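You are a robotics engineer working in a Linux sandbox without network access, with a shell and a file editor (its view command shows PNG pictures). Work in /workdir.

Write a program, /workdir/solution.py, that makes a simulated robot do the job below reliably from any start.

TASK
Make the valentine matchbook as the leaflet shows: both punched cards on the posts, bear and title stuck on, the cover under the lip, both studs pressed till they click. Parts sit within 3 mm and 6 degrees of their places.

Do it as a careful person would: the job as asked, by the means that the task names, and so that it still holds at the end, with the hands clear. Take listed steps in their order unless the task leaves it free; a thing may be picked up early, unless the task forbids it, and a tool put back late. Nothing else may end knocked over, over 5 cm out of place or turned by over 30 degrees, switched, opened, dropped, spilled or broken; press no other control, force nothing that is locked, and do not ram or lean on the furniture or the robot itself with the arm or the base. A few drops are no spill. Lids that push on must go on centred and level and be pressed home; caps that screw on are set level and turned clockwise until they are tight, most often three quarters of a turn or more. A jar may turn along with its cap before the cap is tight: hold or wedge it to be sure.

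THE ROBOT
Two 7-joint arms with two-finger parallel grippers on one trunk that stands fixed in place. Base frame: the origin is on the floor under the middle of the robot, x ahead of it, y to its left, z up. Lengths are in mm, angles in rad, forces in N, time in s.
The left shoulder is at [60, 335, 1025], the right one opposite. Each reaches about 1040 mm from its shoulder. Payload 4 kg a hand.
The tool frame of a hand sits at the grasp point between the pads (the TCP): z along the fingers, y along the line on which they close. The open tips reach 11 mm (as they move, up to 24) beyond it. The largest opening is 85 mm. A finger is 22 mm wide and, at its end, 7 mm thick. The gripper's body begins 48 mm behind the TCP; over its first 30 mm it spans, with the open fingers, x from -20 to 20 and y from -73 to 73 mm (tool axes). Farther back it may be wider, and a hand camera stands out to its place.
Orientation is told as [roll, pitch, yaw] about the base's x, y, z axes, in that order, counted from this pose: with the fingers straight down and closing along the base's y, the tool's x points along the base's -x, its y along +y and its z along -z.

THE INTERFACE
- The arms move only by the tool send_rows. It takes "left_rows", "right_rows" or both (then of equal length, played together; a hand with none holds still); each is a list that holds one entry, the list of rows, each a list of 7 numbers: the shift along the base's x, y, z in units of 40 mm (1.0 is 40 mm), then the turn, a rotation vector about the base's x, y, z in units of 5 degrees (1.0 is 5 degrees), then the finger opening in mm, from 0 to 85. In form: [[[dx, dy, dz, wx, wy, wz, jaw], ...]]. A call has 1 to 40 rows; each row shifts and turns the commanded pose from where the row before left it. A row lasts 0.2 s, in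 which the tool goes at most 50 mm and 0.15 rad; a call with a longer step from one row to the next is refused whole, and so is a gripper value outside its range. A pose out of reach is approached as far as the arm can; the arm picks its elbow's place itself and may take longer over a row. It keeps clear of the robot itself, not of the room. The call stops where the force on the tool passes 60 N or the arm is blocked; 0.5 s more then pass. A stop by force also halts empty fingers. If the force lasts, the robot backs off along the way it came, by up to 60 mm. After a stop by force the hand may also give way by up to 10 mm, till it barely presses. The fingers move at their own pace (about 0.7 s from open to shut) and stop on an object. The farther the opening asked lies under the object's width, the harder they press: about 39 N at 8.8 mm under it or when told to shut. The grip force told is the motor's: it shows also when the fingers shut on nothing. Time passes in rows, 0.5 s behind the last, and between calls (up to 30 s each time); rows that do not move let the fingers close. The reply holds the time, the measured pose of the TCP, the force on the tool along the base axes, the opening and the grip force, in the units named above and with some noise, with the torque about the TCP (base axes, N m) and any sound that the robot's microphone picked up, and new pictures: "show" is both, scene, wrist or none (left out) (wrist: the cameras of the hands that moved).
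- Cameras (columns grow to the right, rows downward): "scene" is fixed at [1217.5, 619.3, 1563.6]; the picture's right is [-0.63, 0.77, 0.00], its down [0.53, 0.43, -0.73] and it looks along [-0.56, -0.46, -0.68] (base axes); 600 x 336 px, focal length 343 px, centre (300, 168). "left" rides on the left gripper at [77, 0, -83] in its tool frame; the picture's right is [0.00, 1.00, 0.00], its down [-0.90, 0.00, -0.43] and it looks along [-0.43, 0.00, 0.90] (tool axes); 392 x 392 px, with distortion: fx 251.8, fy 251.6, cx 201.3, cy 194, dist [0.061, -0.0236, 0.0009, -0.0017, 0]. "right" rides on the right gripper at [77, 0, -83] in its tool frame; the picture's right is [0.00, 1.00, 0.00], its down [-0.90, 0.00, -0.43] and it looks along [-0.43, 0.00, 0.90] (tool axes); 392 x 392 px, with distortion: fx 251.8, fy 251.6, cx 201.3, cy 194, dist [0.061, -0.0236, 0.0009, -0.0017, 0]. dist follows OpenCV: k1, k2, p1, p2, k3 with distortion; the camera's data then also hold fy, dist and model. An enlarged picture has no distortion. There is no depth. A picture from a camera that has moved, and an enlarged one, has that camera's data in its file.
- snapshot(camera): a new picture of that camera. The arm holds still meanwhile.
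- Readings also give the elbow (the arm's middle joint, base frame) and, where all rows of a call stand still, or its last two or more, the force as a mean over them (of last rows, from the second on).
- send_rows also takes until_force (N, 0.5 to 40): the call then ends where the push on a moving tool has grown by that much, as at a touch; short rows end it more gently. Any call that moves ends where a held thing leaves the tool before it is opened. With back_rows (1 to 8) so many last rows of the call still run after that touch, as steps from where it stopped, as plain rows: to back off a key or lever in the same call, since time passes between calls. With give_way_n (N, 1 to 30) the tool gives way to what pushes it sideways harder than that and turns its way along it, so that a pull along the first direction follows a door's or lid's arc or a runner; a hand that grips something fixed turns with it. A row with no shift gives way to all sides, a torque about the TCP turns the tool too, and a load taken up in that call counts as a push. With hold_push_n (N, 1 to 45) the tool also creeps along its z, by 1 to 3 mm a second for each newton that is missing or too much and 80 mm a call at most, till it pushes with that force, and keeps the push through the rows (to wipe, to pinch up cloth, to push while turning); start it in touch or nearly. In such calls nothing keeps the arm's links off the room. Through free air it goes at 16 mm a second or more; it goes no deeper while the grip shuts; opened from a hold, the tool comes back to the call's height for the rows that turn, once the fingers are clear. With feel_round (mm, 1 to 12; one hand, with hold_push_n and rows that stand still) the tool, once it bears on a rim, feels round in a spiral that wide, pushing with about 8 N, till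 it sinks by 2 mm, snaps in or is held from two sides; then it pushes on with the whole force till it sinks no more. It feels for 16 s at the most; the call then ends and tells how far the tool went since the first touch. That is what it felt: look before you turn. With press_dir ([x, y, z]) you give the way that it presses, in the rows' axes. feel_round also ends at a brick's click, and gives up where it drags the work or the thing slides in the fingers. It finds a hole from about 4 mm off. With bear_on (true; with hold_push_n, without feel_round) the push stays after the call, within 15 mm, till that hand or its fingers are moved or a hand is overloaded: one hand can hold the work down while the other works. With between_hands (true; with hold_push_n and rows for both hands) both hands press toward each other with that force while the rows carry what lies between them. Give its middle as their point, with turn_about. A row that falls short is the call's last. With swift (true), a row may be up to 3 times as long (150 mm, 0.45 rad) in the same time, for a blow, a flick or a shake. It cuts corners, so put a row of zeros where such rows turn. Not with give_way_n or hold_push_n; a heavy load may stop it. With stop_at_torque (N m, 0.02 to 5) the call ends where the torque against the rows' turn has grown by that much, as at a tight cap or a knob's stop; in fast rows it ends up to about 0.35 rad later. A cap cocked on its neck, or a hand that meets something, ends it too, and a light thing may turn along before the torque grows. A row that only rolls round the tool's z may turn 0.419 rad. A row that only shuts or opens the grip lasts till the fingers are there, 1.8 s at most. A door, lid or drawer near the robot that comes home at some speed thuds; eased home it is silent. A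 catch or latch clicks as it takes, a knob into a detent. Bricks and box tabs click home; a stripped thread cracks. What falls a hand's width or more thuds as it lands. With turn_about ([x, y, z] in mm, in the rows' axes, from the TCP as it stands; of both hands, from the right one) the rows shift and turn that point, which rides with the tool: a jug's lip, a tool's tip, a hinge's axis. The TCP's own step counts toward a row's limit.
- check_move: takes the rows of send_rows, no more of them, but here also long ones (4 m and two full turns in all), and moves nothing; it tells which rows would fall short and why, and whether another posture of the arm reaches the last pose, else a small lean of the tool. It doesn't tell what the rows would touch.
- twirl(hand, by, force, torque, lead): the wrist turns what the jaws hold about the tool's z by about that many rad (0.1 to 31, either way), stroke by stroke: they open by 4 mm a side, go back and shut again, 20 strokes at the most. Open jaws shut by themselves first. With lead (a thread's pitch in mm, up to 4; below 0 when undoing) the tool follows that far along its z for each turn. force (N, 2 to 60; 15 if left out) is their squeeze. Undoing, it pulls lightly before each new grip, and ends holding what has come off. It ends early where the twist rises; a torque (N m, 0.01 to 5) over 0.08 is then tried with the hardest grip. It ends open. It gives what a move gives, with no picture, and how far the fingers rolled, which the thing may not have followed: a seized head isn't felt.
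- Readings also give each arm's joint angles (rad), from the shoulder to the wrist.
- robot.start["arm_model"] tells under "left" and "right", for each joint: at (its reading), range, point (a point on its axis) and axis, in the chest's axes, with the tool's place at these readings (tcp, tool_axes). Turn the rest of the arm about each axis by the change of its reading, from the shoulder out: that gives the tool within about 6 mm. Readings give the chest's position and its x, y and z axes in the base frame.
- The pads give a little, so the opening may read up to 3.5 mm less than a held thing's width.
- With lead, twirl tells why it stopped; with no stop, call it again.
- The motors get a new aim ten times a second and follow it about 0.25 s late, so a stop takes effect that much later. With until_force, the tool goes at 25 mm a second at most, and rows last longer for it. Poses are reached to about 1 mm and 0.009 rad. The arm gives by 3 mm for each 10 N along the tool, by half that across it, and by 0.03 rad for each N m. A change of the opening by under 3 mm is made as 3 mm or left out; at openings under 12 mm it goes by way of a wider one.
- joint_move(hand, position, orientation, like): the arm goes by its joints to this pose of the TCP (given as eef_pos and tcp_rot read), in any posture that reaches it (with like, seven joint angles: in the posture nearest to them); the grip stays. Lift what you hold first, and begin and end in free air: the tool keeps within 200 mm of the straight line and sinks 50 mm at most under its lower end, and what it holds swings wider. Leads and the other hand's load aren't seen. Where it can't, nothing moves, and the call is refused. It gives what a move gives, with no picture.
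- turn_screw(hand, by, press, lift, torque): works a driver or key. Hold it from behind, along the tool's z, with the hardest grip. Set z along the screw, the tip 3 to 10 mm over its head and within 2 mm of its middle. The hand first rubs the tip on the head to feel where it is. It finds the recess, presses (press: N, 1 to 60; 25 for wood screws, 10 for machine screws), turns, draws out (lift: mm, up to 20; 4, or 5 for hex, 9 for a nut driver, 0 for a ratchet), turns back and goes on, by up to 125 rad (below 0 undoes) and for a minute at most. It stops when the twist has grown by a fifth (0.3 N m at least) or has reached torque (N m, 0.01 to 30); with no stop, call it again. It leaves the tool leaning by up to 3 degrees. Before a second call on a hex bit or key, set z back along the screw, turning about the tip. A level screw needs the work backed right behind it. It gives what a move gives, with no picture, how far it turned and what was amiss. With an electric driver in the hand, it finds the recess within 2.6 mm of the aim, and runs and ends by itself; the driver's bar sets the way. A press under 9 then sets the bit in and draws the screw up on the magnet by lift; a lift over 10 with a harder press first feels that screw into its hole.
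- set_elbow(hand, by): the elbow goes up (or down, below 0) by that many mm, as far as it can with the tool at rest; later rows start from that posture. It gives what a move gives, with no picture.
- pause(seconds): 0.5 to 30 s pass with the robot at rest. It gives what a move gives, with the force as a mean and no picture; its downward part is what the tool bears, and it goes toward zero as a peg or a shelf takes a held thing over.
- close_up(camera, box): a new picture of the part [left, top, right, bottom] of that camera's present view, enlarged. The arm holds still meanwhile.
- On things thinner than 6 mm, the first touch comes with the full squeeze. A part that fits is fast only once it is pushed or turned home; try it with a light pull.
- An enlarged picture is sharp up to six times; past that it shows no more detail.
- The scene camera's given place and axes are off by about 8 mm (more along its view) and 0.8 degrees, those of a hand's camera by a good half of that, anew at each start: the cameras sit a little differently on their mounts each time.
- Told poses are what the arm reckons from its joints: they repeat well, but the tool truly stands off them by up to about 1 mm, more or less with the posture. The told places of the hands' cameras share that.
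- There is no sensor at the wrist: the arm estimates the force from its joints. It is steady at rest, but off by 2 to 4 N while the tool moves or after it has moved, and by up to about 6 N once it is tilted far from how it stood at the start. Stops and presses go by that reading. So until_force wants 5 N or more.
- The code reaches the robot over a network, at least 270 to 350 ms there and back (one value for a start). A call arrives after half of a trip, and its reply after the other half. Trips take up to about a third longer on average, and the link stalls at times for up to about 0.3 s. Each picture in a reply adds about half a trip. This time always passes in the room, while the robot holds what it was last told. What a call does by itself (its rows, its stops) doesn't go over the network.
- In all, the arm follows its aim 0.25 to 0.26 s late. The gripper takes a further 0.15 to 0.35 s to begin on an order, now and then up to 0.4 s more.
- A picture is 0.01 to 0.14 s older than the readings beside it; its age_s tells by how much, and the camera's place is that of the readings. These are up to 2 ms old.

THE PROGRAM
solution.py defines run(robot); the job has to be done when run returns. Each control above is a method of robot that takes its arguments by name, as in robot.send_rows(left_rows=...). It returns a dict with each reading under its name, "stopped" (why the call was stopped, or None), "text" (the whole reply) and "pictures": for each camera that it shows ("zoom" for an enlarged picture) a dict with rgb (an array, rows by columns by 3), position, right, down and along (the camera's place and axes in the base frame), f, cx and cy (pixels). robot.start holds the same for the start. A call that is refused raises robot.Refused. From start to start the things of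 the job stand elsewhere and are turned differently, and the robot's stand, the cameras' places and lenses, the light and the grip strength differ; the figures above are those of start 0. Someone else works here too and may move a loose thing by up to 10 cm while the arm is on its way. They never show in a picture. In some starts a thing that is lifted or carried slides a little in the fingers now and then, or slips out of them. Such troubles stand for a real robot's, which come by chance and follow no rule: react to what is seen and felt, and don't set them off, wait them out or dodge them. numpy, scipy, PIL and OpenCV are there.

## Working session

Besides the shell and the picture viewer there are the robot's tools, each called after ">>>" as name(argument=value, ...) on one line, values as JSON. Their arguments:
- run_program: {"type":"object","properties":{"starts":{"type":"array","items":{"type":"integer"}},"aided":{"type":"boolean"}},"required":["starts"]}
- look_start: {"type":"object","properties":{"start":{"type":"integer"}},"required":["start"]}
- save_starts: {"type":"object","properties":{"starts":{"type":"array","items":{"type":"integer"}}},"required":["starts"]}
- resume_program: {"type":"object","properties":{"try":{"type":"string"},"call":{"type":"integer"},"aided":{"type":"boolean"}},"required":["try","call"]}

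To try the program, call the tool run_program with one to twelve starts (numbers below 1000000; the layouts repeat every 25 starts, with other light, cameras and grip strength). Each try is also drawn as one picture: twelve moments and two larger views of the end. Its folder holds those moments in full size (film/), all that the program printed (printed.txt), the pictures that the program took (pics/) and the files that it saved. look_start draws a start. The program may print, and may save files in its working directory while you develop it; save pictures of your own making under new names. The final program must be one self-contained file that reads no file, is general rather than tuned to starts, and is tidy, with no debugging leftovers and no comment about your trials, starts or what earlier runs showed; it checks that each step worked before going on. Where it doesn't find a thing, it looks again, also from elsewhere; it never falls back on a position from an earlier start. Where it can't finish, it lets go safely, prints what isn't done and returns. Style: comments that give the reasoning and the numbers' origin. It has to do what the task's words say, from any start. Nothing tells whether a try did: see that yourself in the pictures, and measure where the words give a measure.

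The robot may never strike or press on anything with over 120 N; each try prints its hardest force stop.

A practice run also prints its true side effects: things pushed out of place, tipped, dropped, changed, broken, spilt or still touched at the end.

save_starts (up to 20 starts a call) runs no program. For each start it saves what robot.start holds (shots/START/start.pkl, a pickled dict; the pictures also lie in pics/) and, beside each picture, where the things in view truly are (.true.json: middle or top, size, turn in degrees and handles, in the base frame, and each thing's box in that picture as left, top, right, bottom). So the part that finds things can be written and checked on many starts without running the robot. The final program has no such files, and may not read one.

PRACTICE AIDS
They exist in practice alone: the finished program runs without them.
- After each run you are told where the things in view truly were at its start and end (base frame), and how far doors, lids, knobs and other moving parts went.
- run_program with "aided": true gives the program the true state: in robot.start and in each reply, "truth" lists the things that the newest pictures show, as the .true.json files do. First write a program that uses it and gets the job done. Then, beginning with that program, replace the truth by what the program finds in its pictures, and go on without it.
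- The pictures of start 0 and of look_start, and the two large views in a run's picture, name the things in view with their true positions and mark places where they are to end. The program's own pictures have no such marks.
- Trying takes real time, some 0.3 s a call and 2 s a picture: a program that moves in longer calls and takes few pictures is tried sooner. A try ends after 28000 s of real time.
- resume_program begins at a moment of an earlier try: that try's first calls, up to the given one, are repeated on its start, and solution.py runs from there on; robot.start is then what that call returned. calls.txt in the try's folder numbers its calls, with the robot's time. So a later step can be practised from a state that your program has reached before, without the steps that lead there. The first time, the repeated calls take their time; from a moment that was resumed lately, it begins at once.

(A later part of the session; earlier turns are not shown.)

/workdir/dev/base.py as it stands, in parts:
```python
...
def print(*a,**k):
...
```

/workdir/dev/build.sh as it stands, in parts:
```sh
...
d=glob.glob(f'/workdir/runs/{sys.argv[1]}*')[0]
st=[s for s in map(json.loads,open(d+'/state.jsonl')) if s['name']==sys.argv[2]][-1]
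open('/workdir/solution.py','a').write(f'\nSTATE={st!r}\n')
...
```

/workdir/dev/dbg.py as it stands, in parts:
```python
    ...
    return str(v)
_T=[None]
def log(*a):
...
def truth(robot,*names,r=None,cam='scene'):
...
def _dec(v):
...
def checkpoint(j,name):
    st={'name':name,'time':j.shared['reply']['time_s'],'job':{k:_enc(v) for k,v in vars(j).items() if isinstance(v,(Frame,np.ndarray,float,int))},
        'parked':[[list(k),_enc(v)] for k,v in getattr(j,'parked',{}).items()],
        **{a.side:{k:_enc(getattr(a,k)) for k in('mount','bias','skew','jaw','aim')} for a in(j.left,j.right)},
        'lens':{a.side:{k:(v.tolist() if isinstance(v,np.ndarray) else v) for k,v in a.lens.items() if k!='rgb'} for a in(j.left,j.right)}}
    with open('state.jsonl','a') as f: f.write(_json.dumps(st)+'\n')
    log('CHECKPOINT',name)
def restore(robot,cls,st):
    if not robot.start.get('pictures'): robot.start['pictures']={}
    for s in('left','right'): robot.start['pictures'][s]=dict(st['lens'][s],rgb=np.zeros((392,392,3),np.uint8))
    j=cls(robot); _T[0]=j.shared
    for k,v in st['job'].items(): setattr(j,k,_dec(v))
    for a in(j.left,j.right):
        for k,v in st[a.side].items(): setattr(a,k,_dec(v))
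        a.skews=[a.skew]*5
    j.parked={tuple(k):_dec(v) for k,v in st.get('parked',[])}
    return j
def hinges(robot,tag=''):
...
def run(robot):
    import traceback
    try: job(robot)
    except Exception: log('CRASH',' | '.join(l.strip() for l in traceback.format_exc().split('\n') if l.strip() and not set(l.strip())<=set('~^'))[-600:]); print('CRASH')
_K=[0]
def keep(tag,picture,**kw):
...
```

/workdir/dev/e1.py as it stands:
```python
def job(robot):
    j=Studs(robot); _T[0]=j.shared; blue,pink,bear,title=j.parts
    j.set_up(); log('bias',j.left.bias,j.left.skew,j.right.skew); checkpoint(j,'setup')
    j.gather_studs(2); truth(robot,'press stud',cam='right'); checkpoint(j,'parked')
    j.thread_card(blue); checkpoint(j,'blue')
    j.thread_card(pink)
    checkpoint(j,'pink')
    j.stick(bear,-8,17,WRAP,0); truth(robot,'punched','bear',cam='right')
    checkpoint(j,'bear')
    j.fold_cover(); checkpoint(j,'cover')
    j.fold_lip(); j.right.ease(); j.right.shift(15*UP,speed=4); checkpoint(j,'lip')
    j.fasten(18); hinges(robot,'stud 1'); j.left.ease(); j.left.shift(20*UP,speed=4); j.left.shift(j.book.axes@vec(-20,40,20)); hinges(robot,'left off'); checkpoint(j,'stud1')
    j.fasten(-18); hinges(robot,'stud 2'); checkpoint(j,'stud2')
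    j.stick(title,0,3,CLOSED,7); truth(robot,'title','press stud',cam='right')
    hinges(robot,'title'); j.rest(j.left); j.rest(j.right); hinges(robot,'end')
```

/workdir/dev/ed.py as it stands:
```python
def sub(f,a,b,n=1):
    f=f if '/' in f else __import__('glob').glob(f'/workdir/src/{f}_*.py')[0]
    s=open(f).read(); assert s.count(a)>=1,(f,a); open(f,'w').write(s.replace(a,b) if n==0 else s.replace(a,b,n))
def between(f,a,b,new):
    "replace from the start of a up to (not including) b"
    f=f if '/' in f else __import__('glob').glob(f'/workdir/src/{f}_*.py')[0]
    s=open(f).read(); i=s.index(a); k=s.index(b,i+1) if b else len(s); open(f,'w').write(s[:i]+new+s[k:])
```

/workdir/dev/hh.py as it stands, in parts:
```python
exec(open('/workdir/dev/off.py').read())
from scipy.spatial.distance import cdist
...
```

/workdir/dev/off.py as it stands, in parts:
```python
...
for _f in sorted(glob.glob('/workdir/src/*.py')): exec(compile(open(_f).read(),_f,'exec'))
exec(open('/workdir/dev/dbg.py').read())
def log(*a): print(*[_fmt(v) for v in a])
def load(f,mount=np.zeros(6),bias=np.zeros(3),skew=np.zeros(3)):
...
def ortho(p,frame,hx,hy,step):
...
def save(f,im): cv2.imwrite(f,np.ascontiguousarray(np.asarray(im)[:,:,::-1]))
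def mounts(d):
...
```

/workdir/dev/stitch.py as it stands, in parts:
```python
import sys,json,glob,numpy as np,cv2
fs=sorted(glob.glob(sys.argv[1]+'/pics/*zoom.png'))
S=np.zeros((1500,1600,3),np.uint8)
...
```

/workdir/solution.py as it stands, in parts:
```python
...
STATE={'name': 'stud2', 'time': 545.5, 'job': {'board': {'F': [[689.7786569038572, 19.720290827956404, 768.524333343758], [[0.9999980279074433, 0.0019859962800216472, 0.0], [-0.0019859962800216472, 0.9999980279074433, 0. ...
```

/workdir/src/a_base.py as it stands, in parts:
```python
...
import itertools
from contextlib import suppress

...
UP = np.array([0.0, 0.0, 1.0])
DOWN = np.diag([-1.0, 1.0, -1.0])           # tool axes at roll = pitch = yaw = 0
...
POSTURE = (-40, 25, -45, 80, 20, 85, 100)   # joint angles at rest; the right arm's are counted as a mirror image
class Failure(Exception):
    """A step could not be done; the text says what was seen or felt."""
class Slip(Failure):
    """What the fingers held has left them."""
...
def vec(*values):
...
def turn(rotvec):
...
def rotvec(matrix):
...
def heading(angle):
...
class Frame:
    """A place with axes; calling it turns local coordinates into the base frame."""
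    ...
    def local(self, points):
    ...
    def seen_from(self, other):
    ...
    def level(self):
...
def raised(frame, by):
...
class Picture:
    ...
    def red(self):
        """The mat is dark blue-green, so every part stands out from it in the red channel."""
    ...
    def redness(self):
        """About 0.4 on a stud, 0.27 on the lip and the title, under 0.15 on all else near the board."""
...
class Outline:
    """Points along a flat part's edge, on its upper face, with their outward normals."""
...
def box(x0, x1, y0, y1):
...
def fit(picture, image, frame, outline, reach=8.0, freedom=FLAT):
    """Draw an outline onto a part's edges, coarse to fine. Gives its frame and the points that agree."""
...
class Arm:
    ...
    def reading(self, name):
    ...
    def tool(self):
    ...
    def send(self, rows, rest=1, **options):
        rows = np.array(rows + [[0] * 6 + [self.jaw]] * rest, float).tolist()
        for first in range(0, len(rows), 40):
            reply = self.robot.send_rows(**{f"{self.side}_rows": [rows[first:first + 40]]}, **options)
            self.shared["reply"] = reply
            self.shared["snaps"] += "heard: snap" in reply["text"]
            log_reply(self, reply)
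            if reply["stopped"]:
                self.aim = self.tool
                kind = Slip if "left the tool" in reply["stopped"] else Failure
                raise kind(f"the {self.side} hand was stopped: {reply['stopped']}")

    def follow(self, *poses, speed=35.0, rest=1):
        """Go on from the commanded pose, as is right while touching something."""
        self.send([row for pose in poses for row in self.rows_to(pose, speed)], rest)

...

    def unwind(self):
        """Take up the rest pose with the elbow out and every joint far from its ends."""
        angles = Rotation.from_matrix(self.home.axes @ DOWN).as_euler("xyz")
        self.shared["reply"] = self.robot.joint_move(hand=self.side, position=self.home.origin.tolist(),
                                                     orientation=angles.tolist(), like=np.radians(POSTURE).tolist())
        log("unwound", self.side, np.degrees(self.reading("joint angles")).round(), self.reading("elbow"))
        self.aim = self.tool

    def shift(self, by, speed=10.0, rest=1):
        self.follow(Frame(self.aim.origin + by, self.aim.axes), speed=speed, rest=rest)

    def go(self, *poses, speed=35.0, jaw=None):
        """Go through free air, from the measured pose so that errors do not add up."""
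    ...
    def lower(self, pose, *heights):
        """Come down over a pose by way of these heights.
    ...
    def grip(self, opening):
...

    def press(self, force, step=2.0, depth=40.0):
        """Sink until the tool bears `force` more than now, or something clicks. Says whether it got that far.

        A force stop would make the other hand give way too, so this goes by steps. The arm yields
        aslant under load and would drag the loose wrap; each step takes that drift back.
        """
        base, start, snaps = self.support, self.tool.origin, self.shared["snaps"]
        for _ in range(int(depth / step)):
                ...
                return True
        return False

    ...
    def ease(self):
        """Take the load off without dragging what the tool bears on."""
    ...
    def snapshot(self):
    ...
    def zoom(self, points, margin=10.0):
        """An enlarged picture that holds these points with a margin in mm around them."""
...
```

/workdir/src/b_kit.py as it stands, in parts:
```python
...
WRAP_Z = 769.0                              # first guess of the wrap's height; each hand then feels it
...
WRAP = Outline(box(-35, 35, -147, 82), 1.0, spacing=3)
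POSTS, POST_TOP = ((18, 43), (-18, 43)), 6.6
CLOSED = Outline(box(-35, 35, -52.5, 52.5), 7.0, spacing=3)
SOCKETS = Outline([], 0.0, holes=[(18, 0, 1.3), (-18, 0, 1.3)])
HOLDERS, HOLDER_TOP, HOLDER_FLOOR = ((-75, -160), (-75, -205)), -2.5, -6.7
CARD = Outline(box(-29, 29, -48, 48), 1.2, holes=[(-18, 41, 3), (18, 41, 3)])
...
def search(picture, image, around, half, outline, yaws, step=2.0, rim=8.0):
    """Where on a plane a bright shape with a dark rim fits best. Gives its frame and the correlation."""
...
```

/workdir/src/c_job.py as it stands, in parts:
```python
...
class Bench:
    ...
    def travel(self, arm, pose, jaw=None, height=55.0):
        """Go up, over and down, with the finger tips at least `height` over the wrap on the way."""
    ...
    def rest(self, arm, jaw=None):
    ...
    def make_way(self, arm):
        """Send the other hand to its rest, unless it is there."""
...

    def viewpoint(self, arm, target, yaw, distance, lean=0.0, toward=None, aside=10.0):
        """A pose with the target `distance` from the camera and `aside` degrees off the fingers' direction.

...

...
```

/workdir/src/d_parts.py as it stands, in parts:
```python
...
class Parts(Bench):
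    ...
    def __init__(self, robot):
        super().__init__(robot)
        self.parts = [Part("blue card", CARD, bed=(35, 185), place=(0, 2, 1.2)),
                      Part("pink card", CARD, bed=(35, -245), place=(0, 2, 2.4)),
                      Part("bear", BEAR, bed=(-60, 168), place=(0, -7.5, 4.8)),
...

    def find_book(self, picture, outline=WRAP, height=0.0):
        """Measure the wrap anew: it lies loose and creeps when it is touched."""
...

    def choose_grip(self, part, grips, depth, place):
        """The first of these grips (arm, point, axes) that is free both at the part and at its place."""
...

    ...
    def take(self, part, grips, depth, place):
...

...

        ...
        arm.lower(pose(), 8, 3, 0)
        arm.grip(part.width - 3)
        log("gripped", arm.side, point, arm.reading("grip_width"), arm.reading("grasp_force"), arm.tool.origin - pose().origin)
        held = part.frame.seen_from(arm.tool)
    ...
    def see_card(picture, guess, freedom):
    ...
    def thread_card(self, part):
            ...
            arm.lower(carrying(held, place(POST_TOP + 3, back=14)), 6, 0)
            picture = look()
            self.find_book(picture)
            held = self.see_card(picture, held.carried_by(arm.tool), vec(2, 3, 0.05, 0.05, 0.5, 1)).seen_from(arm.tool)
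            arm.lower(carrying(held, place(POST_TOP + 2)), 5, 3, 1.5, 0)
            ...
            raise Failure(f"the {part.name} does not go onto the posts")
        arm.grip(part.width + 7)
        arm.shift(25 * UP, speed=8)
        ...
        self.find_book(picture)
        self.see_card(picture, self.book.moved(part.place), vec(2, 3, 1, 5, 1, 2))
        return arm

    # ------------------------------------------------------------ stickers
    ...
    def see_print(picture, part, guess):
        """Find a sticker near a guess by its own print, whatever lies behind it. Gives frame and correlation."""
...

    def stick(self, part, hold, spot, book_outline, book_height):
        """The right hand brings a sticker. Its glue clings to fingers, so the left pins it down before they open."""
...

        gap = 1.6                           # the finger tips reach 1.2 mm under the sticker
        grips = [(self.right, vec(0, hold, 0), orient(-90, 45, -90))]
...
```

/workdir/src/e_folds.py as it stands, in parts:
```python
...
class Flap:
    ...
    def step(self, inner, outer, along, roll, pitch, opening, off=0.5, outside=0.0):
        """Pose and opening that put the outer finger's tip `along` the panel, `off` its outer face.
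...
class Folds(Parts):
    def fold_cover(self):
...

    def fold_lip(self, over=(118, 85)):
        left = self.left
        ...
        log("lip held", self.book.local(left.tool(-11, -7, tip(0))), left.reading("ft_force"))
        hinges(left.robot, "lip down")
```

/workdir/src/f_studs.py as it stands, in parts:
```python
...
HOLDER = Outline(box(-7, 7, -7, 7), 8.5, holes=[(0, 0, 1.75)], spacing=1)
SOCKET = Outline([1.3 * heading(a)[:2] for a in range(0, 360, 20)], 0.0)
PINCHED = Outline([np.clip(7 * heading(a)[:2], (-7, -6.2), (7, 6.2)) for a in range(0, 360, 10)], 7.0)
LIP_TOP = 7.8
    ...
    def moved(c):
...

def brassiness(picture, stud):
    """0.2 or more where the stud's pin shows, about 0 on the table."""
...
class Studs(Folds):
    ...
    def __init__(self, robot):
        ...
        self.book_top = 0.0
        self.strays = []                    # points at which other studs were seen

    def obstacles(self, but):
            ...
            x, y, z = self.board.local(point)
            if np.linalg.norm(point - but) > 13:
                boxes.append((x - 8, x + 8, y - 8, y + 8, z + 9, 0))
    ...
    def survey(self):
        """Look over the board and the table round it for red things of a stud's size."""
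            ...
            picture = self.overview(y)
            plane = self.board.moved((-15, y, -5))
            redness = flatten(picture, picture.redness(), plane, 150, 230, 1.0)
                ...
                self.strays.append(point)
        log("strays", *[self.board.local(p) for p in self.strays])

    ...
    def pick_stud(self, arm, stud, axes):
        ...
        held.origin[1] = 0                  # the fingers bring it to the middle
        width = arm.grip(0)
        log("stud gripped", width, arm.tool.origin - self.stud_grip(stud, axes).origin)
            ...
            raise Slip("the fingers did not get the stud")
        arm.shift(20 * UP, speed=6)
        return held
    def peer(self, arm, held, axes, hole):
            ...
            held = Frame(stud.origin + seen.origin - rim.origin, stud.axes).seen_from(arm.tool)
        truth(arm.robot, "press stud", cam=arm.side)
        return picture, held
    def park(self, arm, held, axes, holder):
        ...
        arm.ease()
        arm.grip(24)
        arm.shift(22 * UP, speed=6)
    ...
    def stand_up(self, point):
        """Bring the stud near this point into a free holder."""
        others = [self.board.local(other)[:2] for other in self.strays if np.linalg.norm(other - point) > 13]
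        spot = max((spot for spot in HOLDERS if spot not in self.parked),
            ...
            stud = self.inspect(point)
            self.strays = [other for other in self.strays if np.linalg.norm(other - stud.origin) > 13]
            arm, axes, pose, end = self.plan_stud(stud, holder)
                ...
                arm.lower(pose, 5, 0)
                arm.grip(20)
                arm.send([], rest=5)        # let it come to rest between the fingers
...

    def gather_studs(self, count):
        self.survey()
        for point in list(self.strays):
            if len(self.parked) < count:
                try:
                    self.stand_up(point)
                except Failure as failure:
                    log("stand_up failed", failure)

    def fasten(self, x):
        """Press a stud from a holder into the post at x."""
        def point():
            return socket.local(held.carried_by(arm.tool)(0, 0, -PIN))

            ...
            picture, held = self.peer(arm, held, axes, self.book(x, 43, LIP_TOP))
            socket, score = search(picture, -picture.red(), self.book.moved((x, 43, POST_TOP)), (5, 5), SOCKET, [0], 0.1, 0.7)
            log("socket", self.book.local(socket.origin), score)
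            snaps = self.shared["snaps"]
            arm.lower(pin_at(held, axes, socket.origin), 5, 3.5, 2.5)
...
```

View /tmp/a.png

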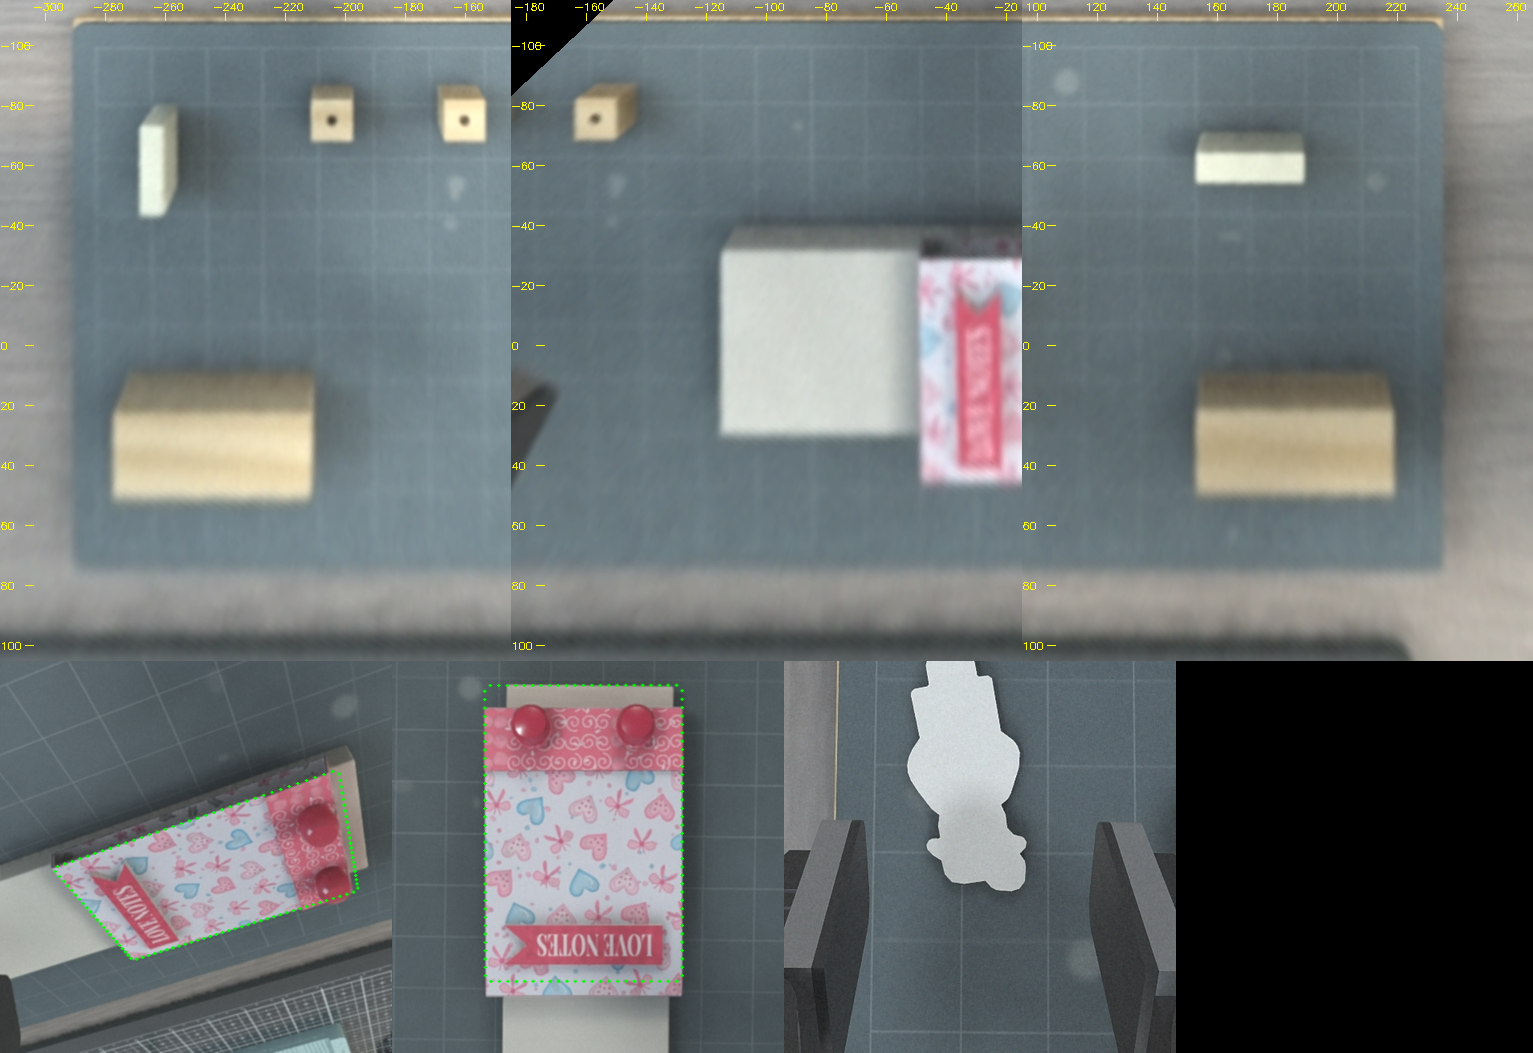

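```bash
cd /workdir && cat > /tmp/t.py <<'E'
exec(open('dev/off.py').read())
import subprocess
rows=[]
for d in ('038_start3','038_start4','038_start6','038_start8','034_start1'):
    D='runs/'+d; m=mounts(D)[1]; st=[json.loads(l) for l in open(D+'/state.jsonl')][-1]; b=_dec(st['job']['book']); sk=_dec(st['right'].get('skew',{'A':[0,0,0]}))
    f=sorted(glob.glob(D+'/pics/*zoom.png'))[-1]; p=load(f,m,skew=sk)
    o=ortho(p,b.moved((0,-5,7)),45,80,0.5).astype(np.float32)
    mag=(o[...,0]+o[...,2]-2*o[...,1])/(o.sum(2)+30)
    rows.append(np.hstack([o,np.repeat(o[...,:1],3,2),np.repeat(np.clip(100+mag*1500,0,255)[...,None],3,2)]).astype(np.uint8))
save('/tmp/a.png',np.vstack(rows))
E
python3 /tmp/t.py
```

```text
(no output)
```

View /tmp/a.png

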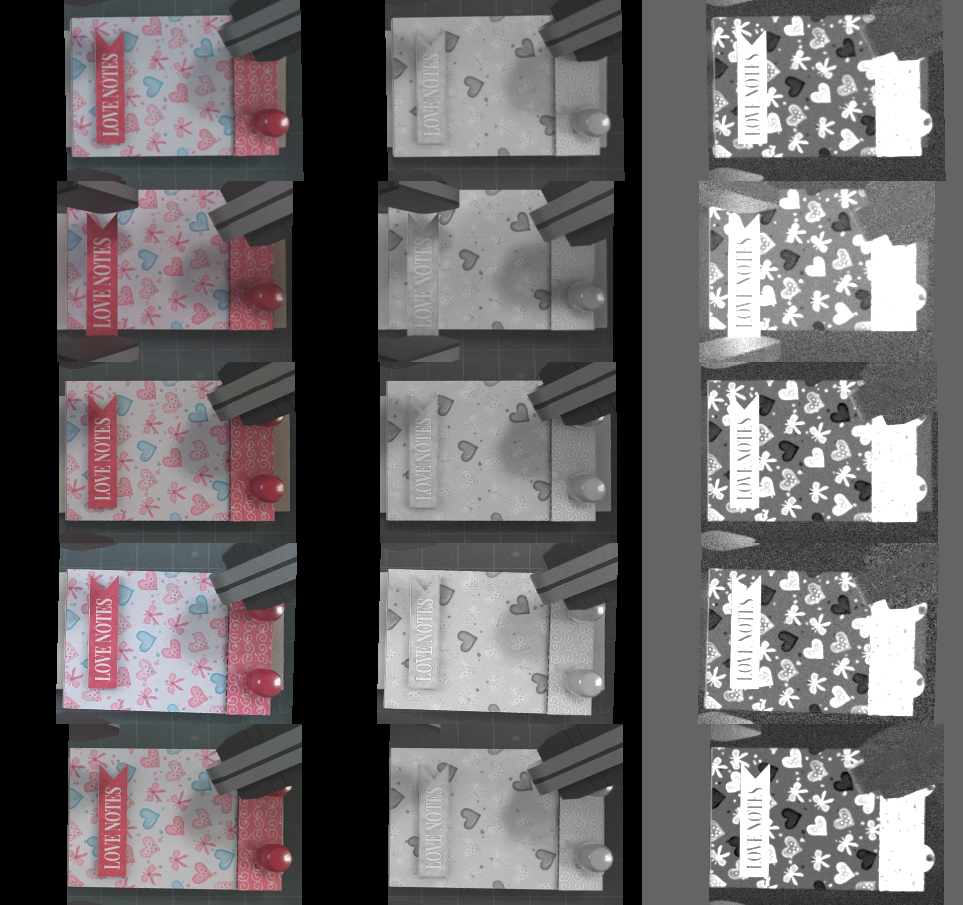

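```bash
cd /workdir && python3 - <<'E'
exec(open('/workdir/dev/ed.py').read())
between('a','    def unwind(self):','    def shift(','''    def pose_at(self, angles):
        """Where the tool stands at these joint angles, by the arm's model."""
        model = self.robot.start["arm_model"][self.side]
        pose = Frame(model["tcp"], np.transpose(model["tool_axes"]))
        for change, point, axis in reversed(list(zip(angles - model["at"], model["point"], model["axis"]))):
            spin = turn(np.degrees(change) * np.array(axis))
            pose = Frame(point + spin @ (pose.origin - point), spin @ pose.axes)
        return Frame(pose.origin + self.robot.start["chest position"], pose.axes)

    def unwind(self):
        """Take up the rest posture, every joint far from its ends. A joint move strays too far if it is over 100 degrees."""
        now, goal = np.array(self.reading("joint angles")), np.radians(POSTURE)
        stages = np.linspace(now, goal, int(np.degrees(np.abs(goal - now).max()) / 100) * 2 + 2)[1:-1]
        for pose, angles in [(self.pose_at(angles), angles) for angles in stages] + [(self.home, goal)]:
            self.shared["reply"] = self.robot.joint_move(
                hand=self.side, position=pose.origin.tolist(), like=angles.tolist(),
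                orientation=Rotation.from_matrix(pose.axes @ DOWN).as_euler("xyz").tolist())
            log("unwound", self.side, np.degrees(self.reading("joint angles")).round(), self.tool.origin)
        self.aim = self.tool

''')
sub('b','''SOCKETS = Outline([], 0.0, holes=[(18, 0, 1.3), (-18, 0, 1.3)])
''','''LIP = Outline(box(-35, 35, 29, 51.5), 1.0)
SOCKET = Outline([1.3 * heading(a)[:2] for a in range(0, 360, 20)], 0.0)
''')
sub('f','''SOCKET = Outline([1.3 * heading(a)[:2] for a in range(0, 360, 20)], 0.0)
''','')
sub('b','CLOSED = Outline(box(-35, 35, -52.5, 52.5), 7.0, spacing=3)','CLOSED, COVER_TOP = Outline(box(-35, 35, -53, 51.5), 1.0, spacing=3), 7.3')
between('d','    def find_book(','    def choose_grip','''    def find_book(self, picture, outline=WRAP, height=0.0, reach=6.0):
        """Measure the wrap anew: it lies loose and creeps when it is touched."""
        frame, agree = fit(picture, picture.red(), raised(self.book, height), outline, reach, vec(5, 5, 0.2, 0.05, 0.05, 3))
        log("book", raised(frame, -height).seen_from(self.board), agree.sum())
        if agree.sum() < 25:
            raise Failure("the wrap is no longer where it was")
        self.move_book(frame)

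    def move_book(self, frame):
        self.book = Frame(vec(*frame.origin[:2], self.book.origin[2]), frame.level().axes)

    def see_socket(self, picture, x, reach=5):
        """The dark mouth of the post at x."""
        socket, score = search(picture, -picture.red(), self.book.moved((x, 43, POST_TOP)), (3, reach), SOCKET, [0], 0.1, 0.7)
        log("socket", self.book.local(socket.origin), score)
        if score < 0.7:
            raise Failure("a post's mouth is not to be seen")
        return socket

    def find_posts(self, picture):
        """The wrap's sides give its turn; the posts themselves, which matter most, its place."""
        self.find_book(picture)
        a, b = (self.book.local(self.see_socket(picture, x).origin) - (x, 43, POST_TOP) for x in (18, -18))
        if np.linalg.norm(a - b) > 1.5:
            raise Failure("the posts are not to be made out")
        self.book = self.book.moved((a + b) / 2)

    def look_at_book(self):
        """Find the book within 10 cm of where it was, in a view that no hand or part hides."""
        arm = self.right
        self.make_way(arm)
        self.travel(arm, self.viewpoint(arm, self.book(0, 0 if self.closed else -30, 0), -90, 270, 25, -90, aside=25), jaw=85)
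        picture = arm.snapshot()
        # Plinth and beds are as bright as the shut book, but not as red as its lip.
        image, outline, height = (picture.redness(), LIP, COVER_TOP) if self.closed else (picture.red(), WRAP, 0)
        frame, score = search(picture, image, raised(self.book, height), (100, 100), outline, range(-21, 22, 3))
        log("book coarse", frame.seen_from(self.board), score)
        if score < 0.55:
            raise Failure("the book is not to be seen on the board")
        self.move_book(frame)
        picture = arm.zoom(self.book((CLOSED if self.closed else WRAP).corners), margin=20)
        if self.closed:
            self.move_book(fit(picture, picture.redness(), raised(self.book, height), LIP, 4)[0])
            log("lip", self.book.seen_from(self.board))
            self.find_book(picture, CLOSED, height, reach=2.5)
        else:
            self.find_book(picture)
        keep("book", picture, book=self.book); truth(arm.robot, "wrap", cam="right")
        return picture

''')
sub('d','''        super().__init__(robot)
''','''        super().__init__(robot)
        self.closed = False
''')
sub('d','''            picture = look()
            self.find_book(picture)
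            held = self.see_card(picture''','''            picture = look()
            self.find_posts(picture)
            held = self.see_card(picture''')
between('d','    def stick(self','        gap = 1.6','''    def stick(self, part, hold, spot):
        """The right hand brings a sticker. Its glue clings to fingers, so the left pins it down before they open."""
        def place():
            return self.book.moved(part.place)

        def look():
            return arm.zoom(place()(part.outline.corners), margin=20)

        self.look_at_book()
''')
between('f','            socket, score = search(','            snaps = self','''            socket = self.see_socket(picture, x)
''')
sub('e','''        hinges(left.robot, "lip down")''','''        hinges(left.robot, "lip down")
        self.closed = True''')
sub('/workdir/dev/dbg.py',"'lens':{","'start':{k:_T[1][k] for k in('arm_model','chest position')},'lens':{")
sub('/workdir/dev/dbg.py',"_T=[None]","_T=[None,None]")
sub('/workdir/dev/dbg.py',"    j=cls(robot); _T[0]=j.shared\n","    robot.start.update(st.get('start',{})); j=cls(robot); _T[0]=j.shared\n")
sub('/workdir/dev/dbg.py',"    import traceback\n","    import traceback\n    _T[1]=robot.start\n")
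sub('/workdir/dev/dbg.py',"f.write(_json.dumps(st)","f.write(_json.dumps(st,default=lambda v:v.tolist())")
sub('/workdir/dev/e1.py',"bear,-8,17,WRAP,0","bear,-8,17")
sub('/workdir/dev/e1.py',"title,0,3,CLOSED,7","title,0,3")
sub('/workdir/dev/e1.py',"j.fold_lip();","j.fold_lip((100,88));")
sub('/workdir/dev/e1.py',"; hinges(robot,'end')","")
E
sed -n '/def stick/,$p' src/d_parts.py | head -40; dev/build.sh
```

```text
    def stick(self, part, hold, spot):
        """The right hand brings a sticker. Its glue clings to fingers, so the left pins it down before they open."""
        def place():
            return self.book.moved(part.place)

        def look():
            return arm.zoom(place()(part.outline.corners), margin=20)

        self.look_at_book()
        gap = 1.6                           # the finger tips reach 1.2 mm under the sticker
        grips = [(self.right, vec(0, hold, 0), orient(-90, 45, -90))]
        arm, held = self.take(part, grips, part.outline.thickness + 1.2, place())
        self.travel(arm, carrying(held, raised(place(), 12)))
        self.travel(self.left, posed(CORNER, self.book.axes @ PRESSER, place()(-20, spot + 40, 30)), jaw=0)
        held = self.see_print(look(), part, held.carried_by(arm.tool))[0].seen_from(arm.tool)
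        arm.lower(carrying(held, place()), 8, 4, gap)
        log("lowered", place().local(held.carried_by(arm.tool).origin), arm.reading("ft_force"))
        self.left.lower(posed(CORNER, self.book.axes @ PRESSER, place()(0, spot, gap)), 12, 2)
        self.left.press(4, step=1)
        log("pinned", place().local(self.left.tool(CORNER)), self.left.reading("ft_force"), arm.reading("ft_force"))
        arm.grip(part.width + 10)
        arm.shift(self.book.axes @ vec(0, -15, 25), speed=5)
        hinges(arm.robot, "pinned")
        self.left.press(3, step=1)
        log("pressed", place().local(self.left.tool(CORNER)), self.left.reading("ft_force"))
        hinges(arm.robot, 'pressed')
        self.left.ease()
        self.left.shift(15 * UP, speed=3)
        self.left.shift(self.book.axes @ vec(-20, 40, 10))
        self.see_print(look(), part, place())
```

```bash
cd /workdir && python3 - <<'E'
exec(open('/workdir/dev/ed.py').read())
sub('a','''        self.aim = self.tool

    def reading(''','''        self.aim = self.tool
        self.source = None                  # while it holds something: the pose in which it took it

    def reading(''')
between('a','                kind = Slip if','    def follow(','''                if "left the tool" in reply["stopped"]:
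                    self.source = None
                    raise Slip(f"something slipped out of the {self.side} hand")
                raise Failure(f"the {self.side} hand was stopped: {reply['stopped']}")

''')
sub('a','''    def press(self''','''    def seize(self, opening, width):
        """Close on a thing of this width. The pads give, so the opening reads up to 3.5 mm less."""
        pose = self.aim
        if abs(self.grip(opening) - (width - 1)) > 2.5 or self.reading("grasp_force") < 8:
            raise Failure(f"the {self.side} hand did not get a grip")
        self.source = pose

    def release(self, opening):
        self.source = None
        self.grip(opening)

    def press(self''')
sub('d','''        arm.grip(part.width - 3)
''','''        arm.seize(part.width - 3, part.width)
''')
sub('d','arm.grip(part.width + 7)','arm.release(part.width + 7)')
sub('d','arm.grip(part.width + 10)','arm.release(part.width + 10)')
between('f','        width = arm.grip(0)','        arm.shift(20 * UP','''        arm.seize(0, 14)
''')
sub('f','arm.grip(24)','arm.release(24)',0)
sub('f','arm.grip(20)','arm.release(20)')
sub('d','''        self.see_card(picture, self.book.moved(part.place), vec(2, 3, 1, 5, 1, 2))
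        return arm
''','''        self.check_place(part, self.see_card(picture, self.book.moved(part.place), vec(2, 3, 1, 5, 1, 2)))

    def check_place(self, part, seen):
        error = seen.seen_from(self.book.moved(part.place))
        if np.linalg.norm(error.origin) > 3 or np.linalg.norm(rotvec(error.axes)) > 6:
            raise Failure(f"the {part.name} lies off its place")
''')
sub('d','''        self.see_print(look(), part, place())''','''        self.look_at_book()
        self.check_place(part, self.see_print(look(), part, place())[0])''')
sub('d','''            return arm.zoom(place()(part.outline.corners), margin=20)''','''            return arm.zoom(place()(part.outline.corners), margin=20)''')
between('f','        self.strays = []\n        for strength','        log("strays"','''        points = [point for strength, point in sorted(found, key=lambda entry: -entry[0]) if strength > 0.24]
        self.parked = {spot: stud for spot, stud in self.parked.items() if any(near(stud.origin, p) for p in points)}
        self.strays = []
        for point in points:
            x, y, _ = self.book.local(point)
            on_lip = self.closed and abs(x) < 45 and 20 < y < 65
            if not on_lip and not any(near(point, p) for p in self.strays + [s.origin for s in self.parked.values()]):
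                self.strays.append(point)
''')
sub('f','''def brassiness(''','''def near(a, b):
    """Whether two sightings are of one stud; two studs cannot be nearer than their width."""
    return np.linalg.norm((a - b)[:2]) < 13


def brassiness(''')
sub('f','''plane = self.board.moved((-15, y, -5))''','''plane = self.board.moved((-15, y, -2))''')
sub('f','if np.linalg.norm(point - but) > 13:','if not near(point, but):')
sub('f','if np.linalg.norm(other - point) > 13]','if not near(other, point)]')
sub('f','if np.linalg.norm(other - stud.origin) > 13]','if not near(other, stud.origin)]')
between('f','    def gather_studs(','    def fasten','''    def gather_studs(self, count):
        """See to it that so many studs stand in the holders."""
        for _ in range(6):
            self.survey()
            if len(self.parked) >= count:
                return
            for point in list(self.strays):
                if len(self.parked) < count:
                    with self.guarded():
                        self.stand_up(point)
        raise Failure("the studs cannot be found or stood up")

''')
sub('c','''    def viewpoint(''','''    def let_go(self, arm):
        """Put what the hand holds back where it came from, and lift the hand clear."""
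        if arm.source is not None:
            with suppress(Failure):
                self.travel(arm, raised(arm.source, 12))
                arm.lower(arm.source, 5, 0.5)
            arm.release(arm.reading("grip_width") + 10)
        if arm.tool.origin[2] < WRAP_Z + 70:
            arm.go(raised(arm.tool, 30), speed=6)

    @contextmanager
    def guarded(self, *arms):
        """If what is done within fails, say why and free these hands (both, if none is named), ready for another try."""
        try:
            yield
        except Failure as failure:
            print(f"trouble: {failure}")
            log("TROUBLE", failure); truth(self.left.robot, "stud", "punched", "sticker", cam="scene")
            for arm in arms or (self.right, self.left):
                with suppress(Failure):
                    self.let_go(arm)

    def viewpoint(''')
sub('a','from contextlib import suppress','from contextlib import contextmanager, suppress')
E
cat > src/g_main.py <<'E'


class Matchbook(Studs):
    def persist(self, step, *arguments, tries=5):
        """Repeat a step until it has worked."""
        for again in range(tries):
            with self.guarded():
                if again and self.book is not None:
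                    self.look_at_book()
                return step(*arguments)
        raise Failure(f"gave up after {tries} tries")

    def close(self):
        """Fold both flaps and fasten the first stud while the left hand holds the lip down."""
        self.gather_studs(2)
        self.fold_cover(); checkpoint(self, "cover")
        self.fold_lip()
        self.right.ease()
        self.right.shift(15 * UP, speed=4); checkpoint(self, "lip")
        while self.parked:
            with self.guarded(self.right):
                self.fasten(18)
                break
        else:
            raise Failure("no stud is left to fasten the lip with")
        hinges(self.left.robot, "stud 1")
        self.left.ease()
        self.left.shift(20 * UP, speed=4)
        self.left.shift(self.book.axes @ vec(-20, 40, 20))

    def second_stud(self):
        if not self.parked:
            self.gather_studs(1)
        self.fasten(-18)
        hinges(self.left.robot, "stud 2")

    def steps(self):
        blue, pink, bear, title = self.parts
        return [("setup", self.set_up), ("parked", self.gather_studs, 2), ("blue", self.thread_card, blue), ("pink", self.thread_card, pink),
                ("bear", self.stick, bear, -8, 17), ("stud1", self.close), ("stud2", self.second_stud), ("title", self.stick, title, 0, 3)]
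E
cat > dev/e1.py <<'E'
def job(robot):
    if 'STATE' in globals():
        j=restore(robot,Matchbook,STATE); steps=j.steps(); steps=steps[[s[0] for s in steps].index(STATE['name'])+1:]
    else:
        j=Matchbook(robot); _T[0]=j.shared; steps=j.steps()
    for name,*step in steps:
        j.persist(*step,tries=1 if name=='stud1' else 3); checkpoint(j,name)
        if name=='bear': truth(robot,'punched','bear',cam='right')
    truth(robot,'title','press stud','wrap',cam='right')
    j.rest(j.left); j.rest(j.right); log('DONE')
E
sed -i 's/over=(118, 85)/over=(100, 88)/' src/e_folds.py; dev/build.sh
```

```text
(no output)
```

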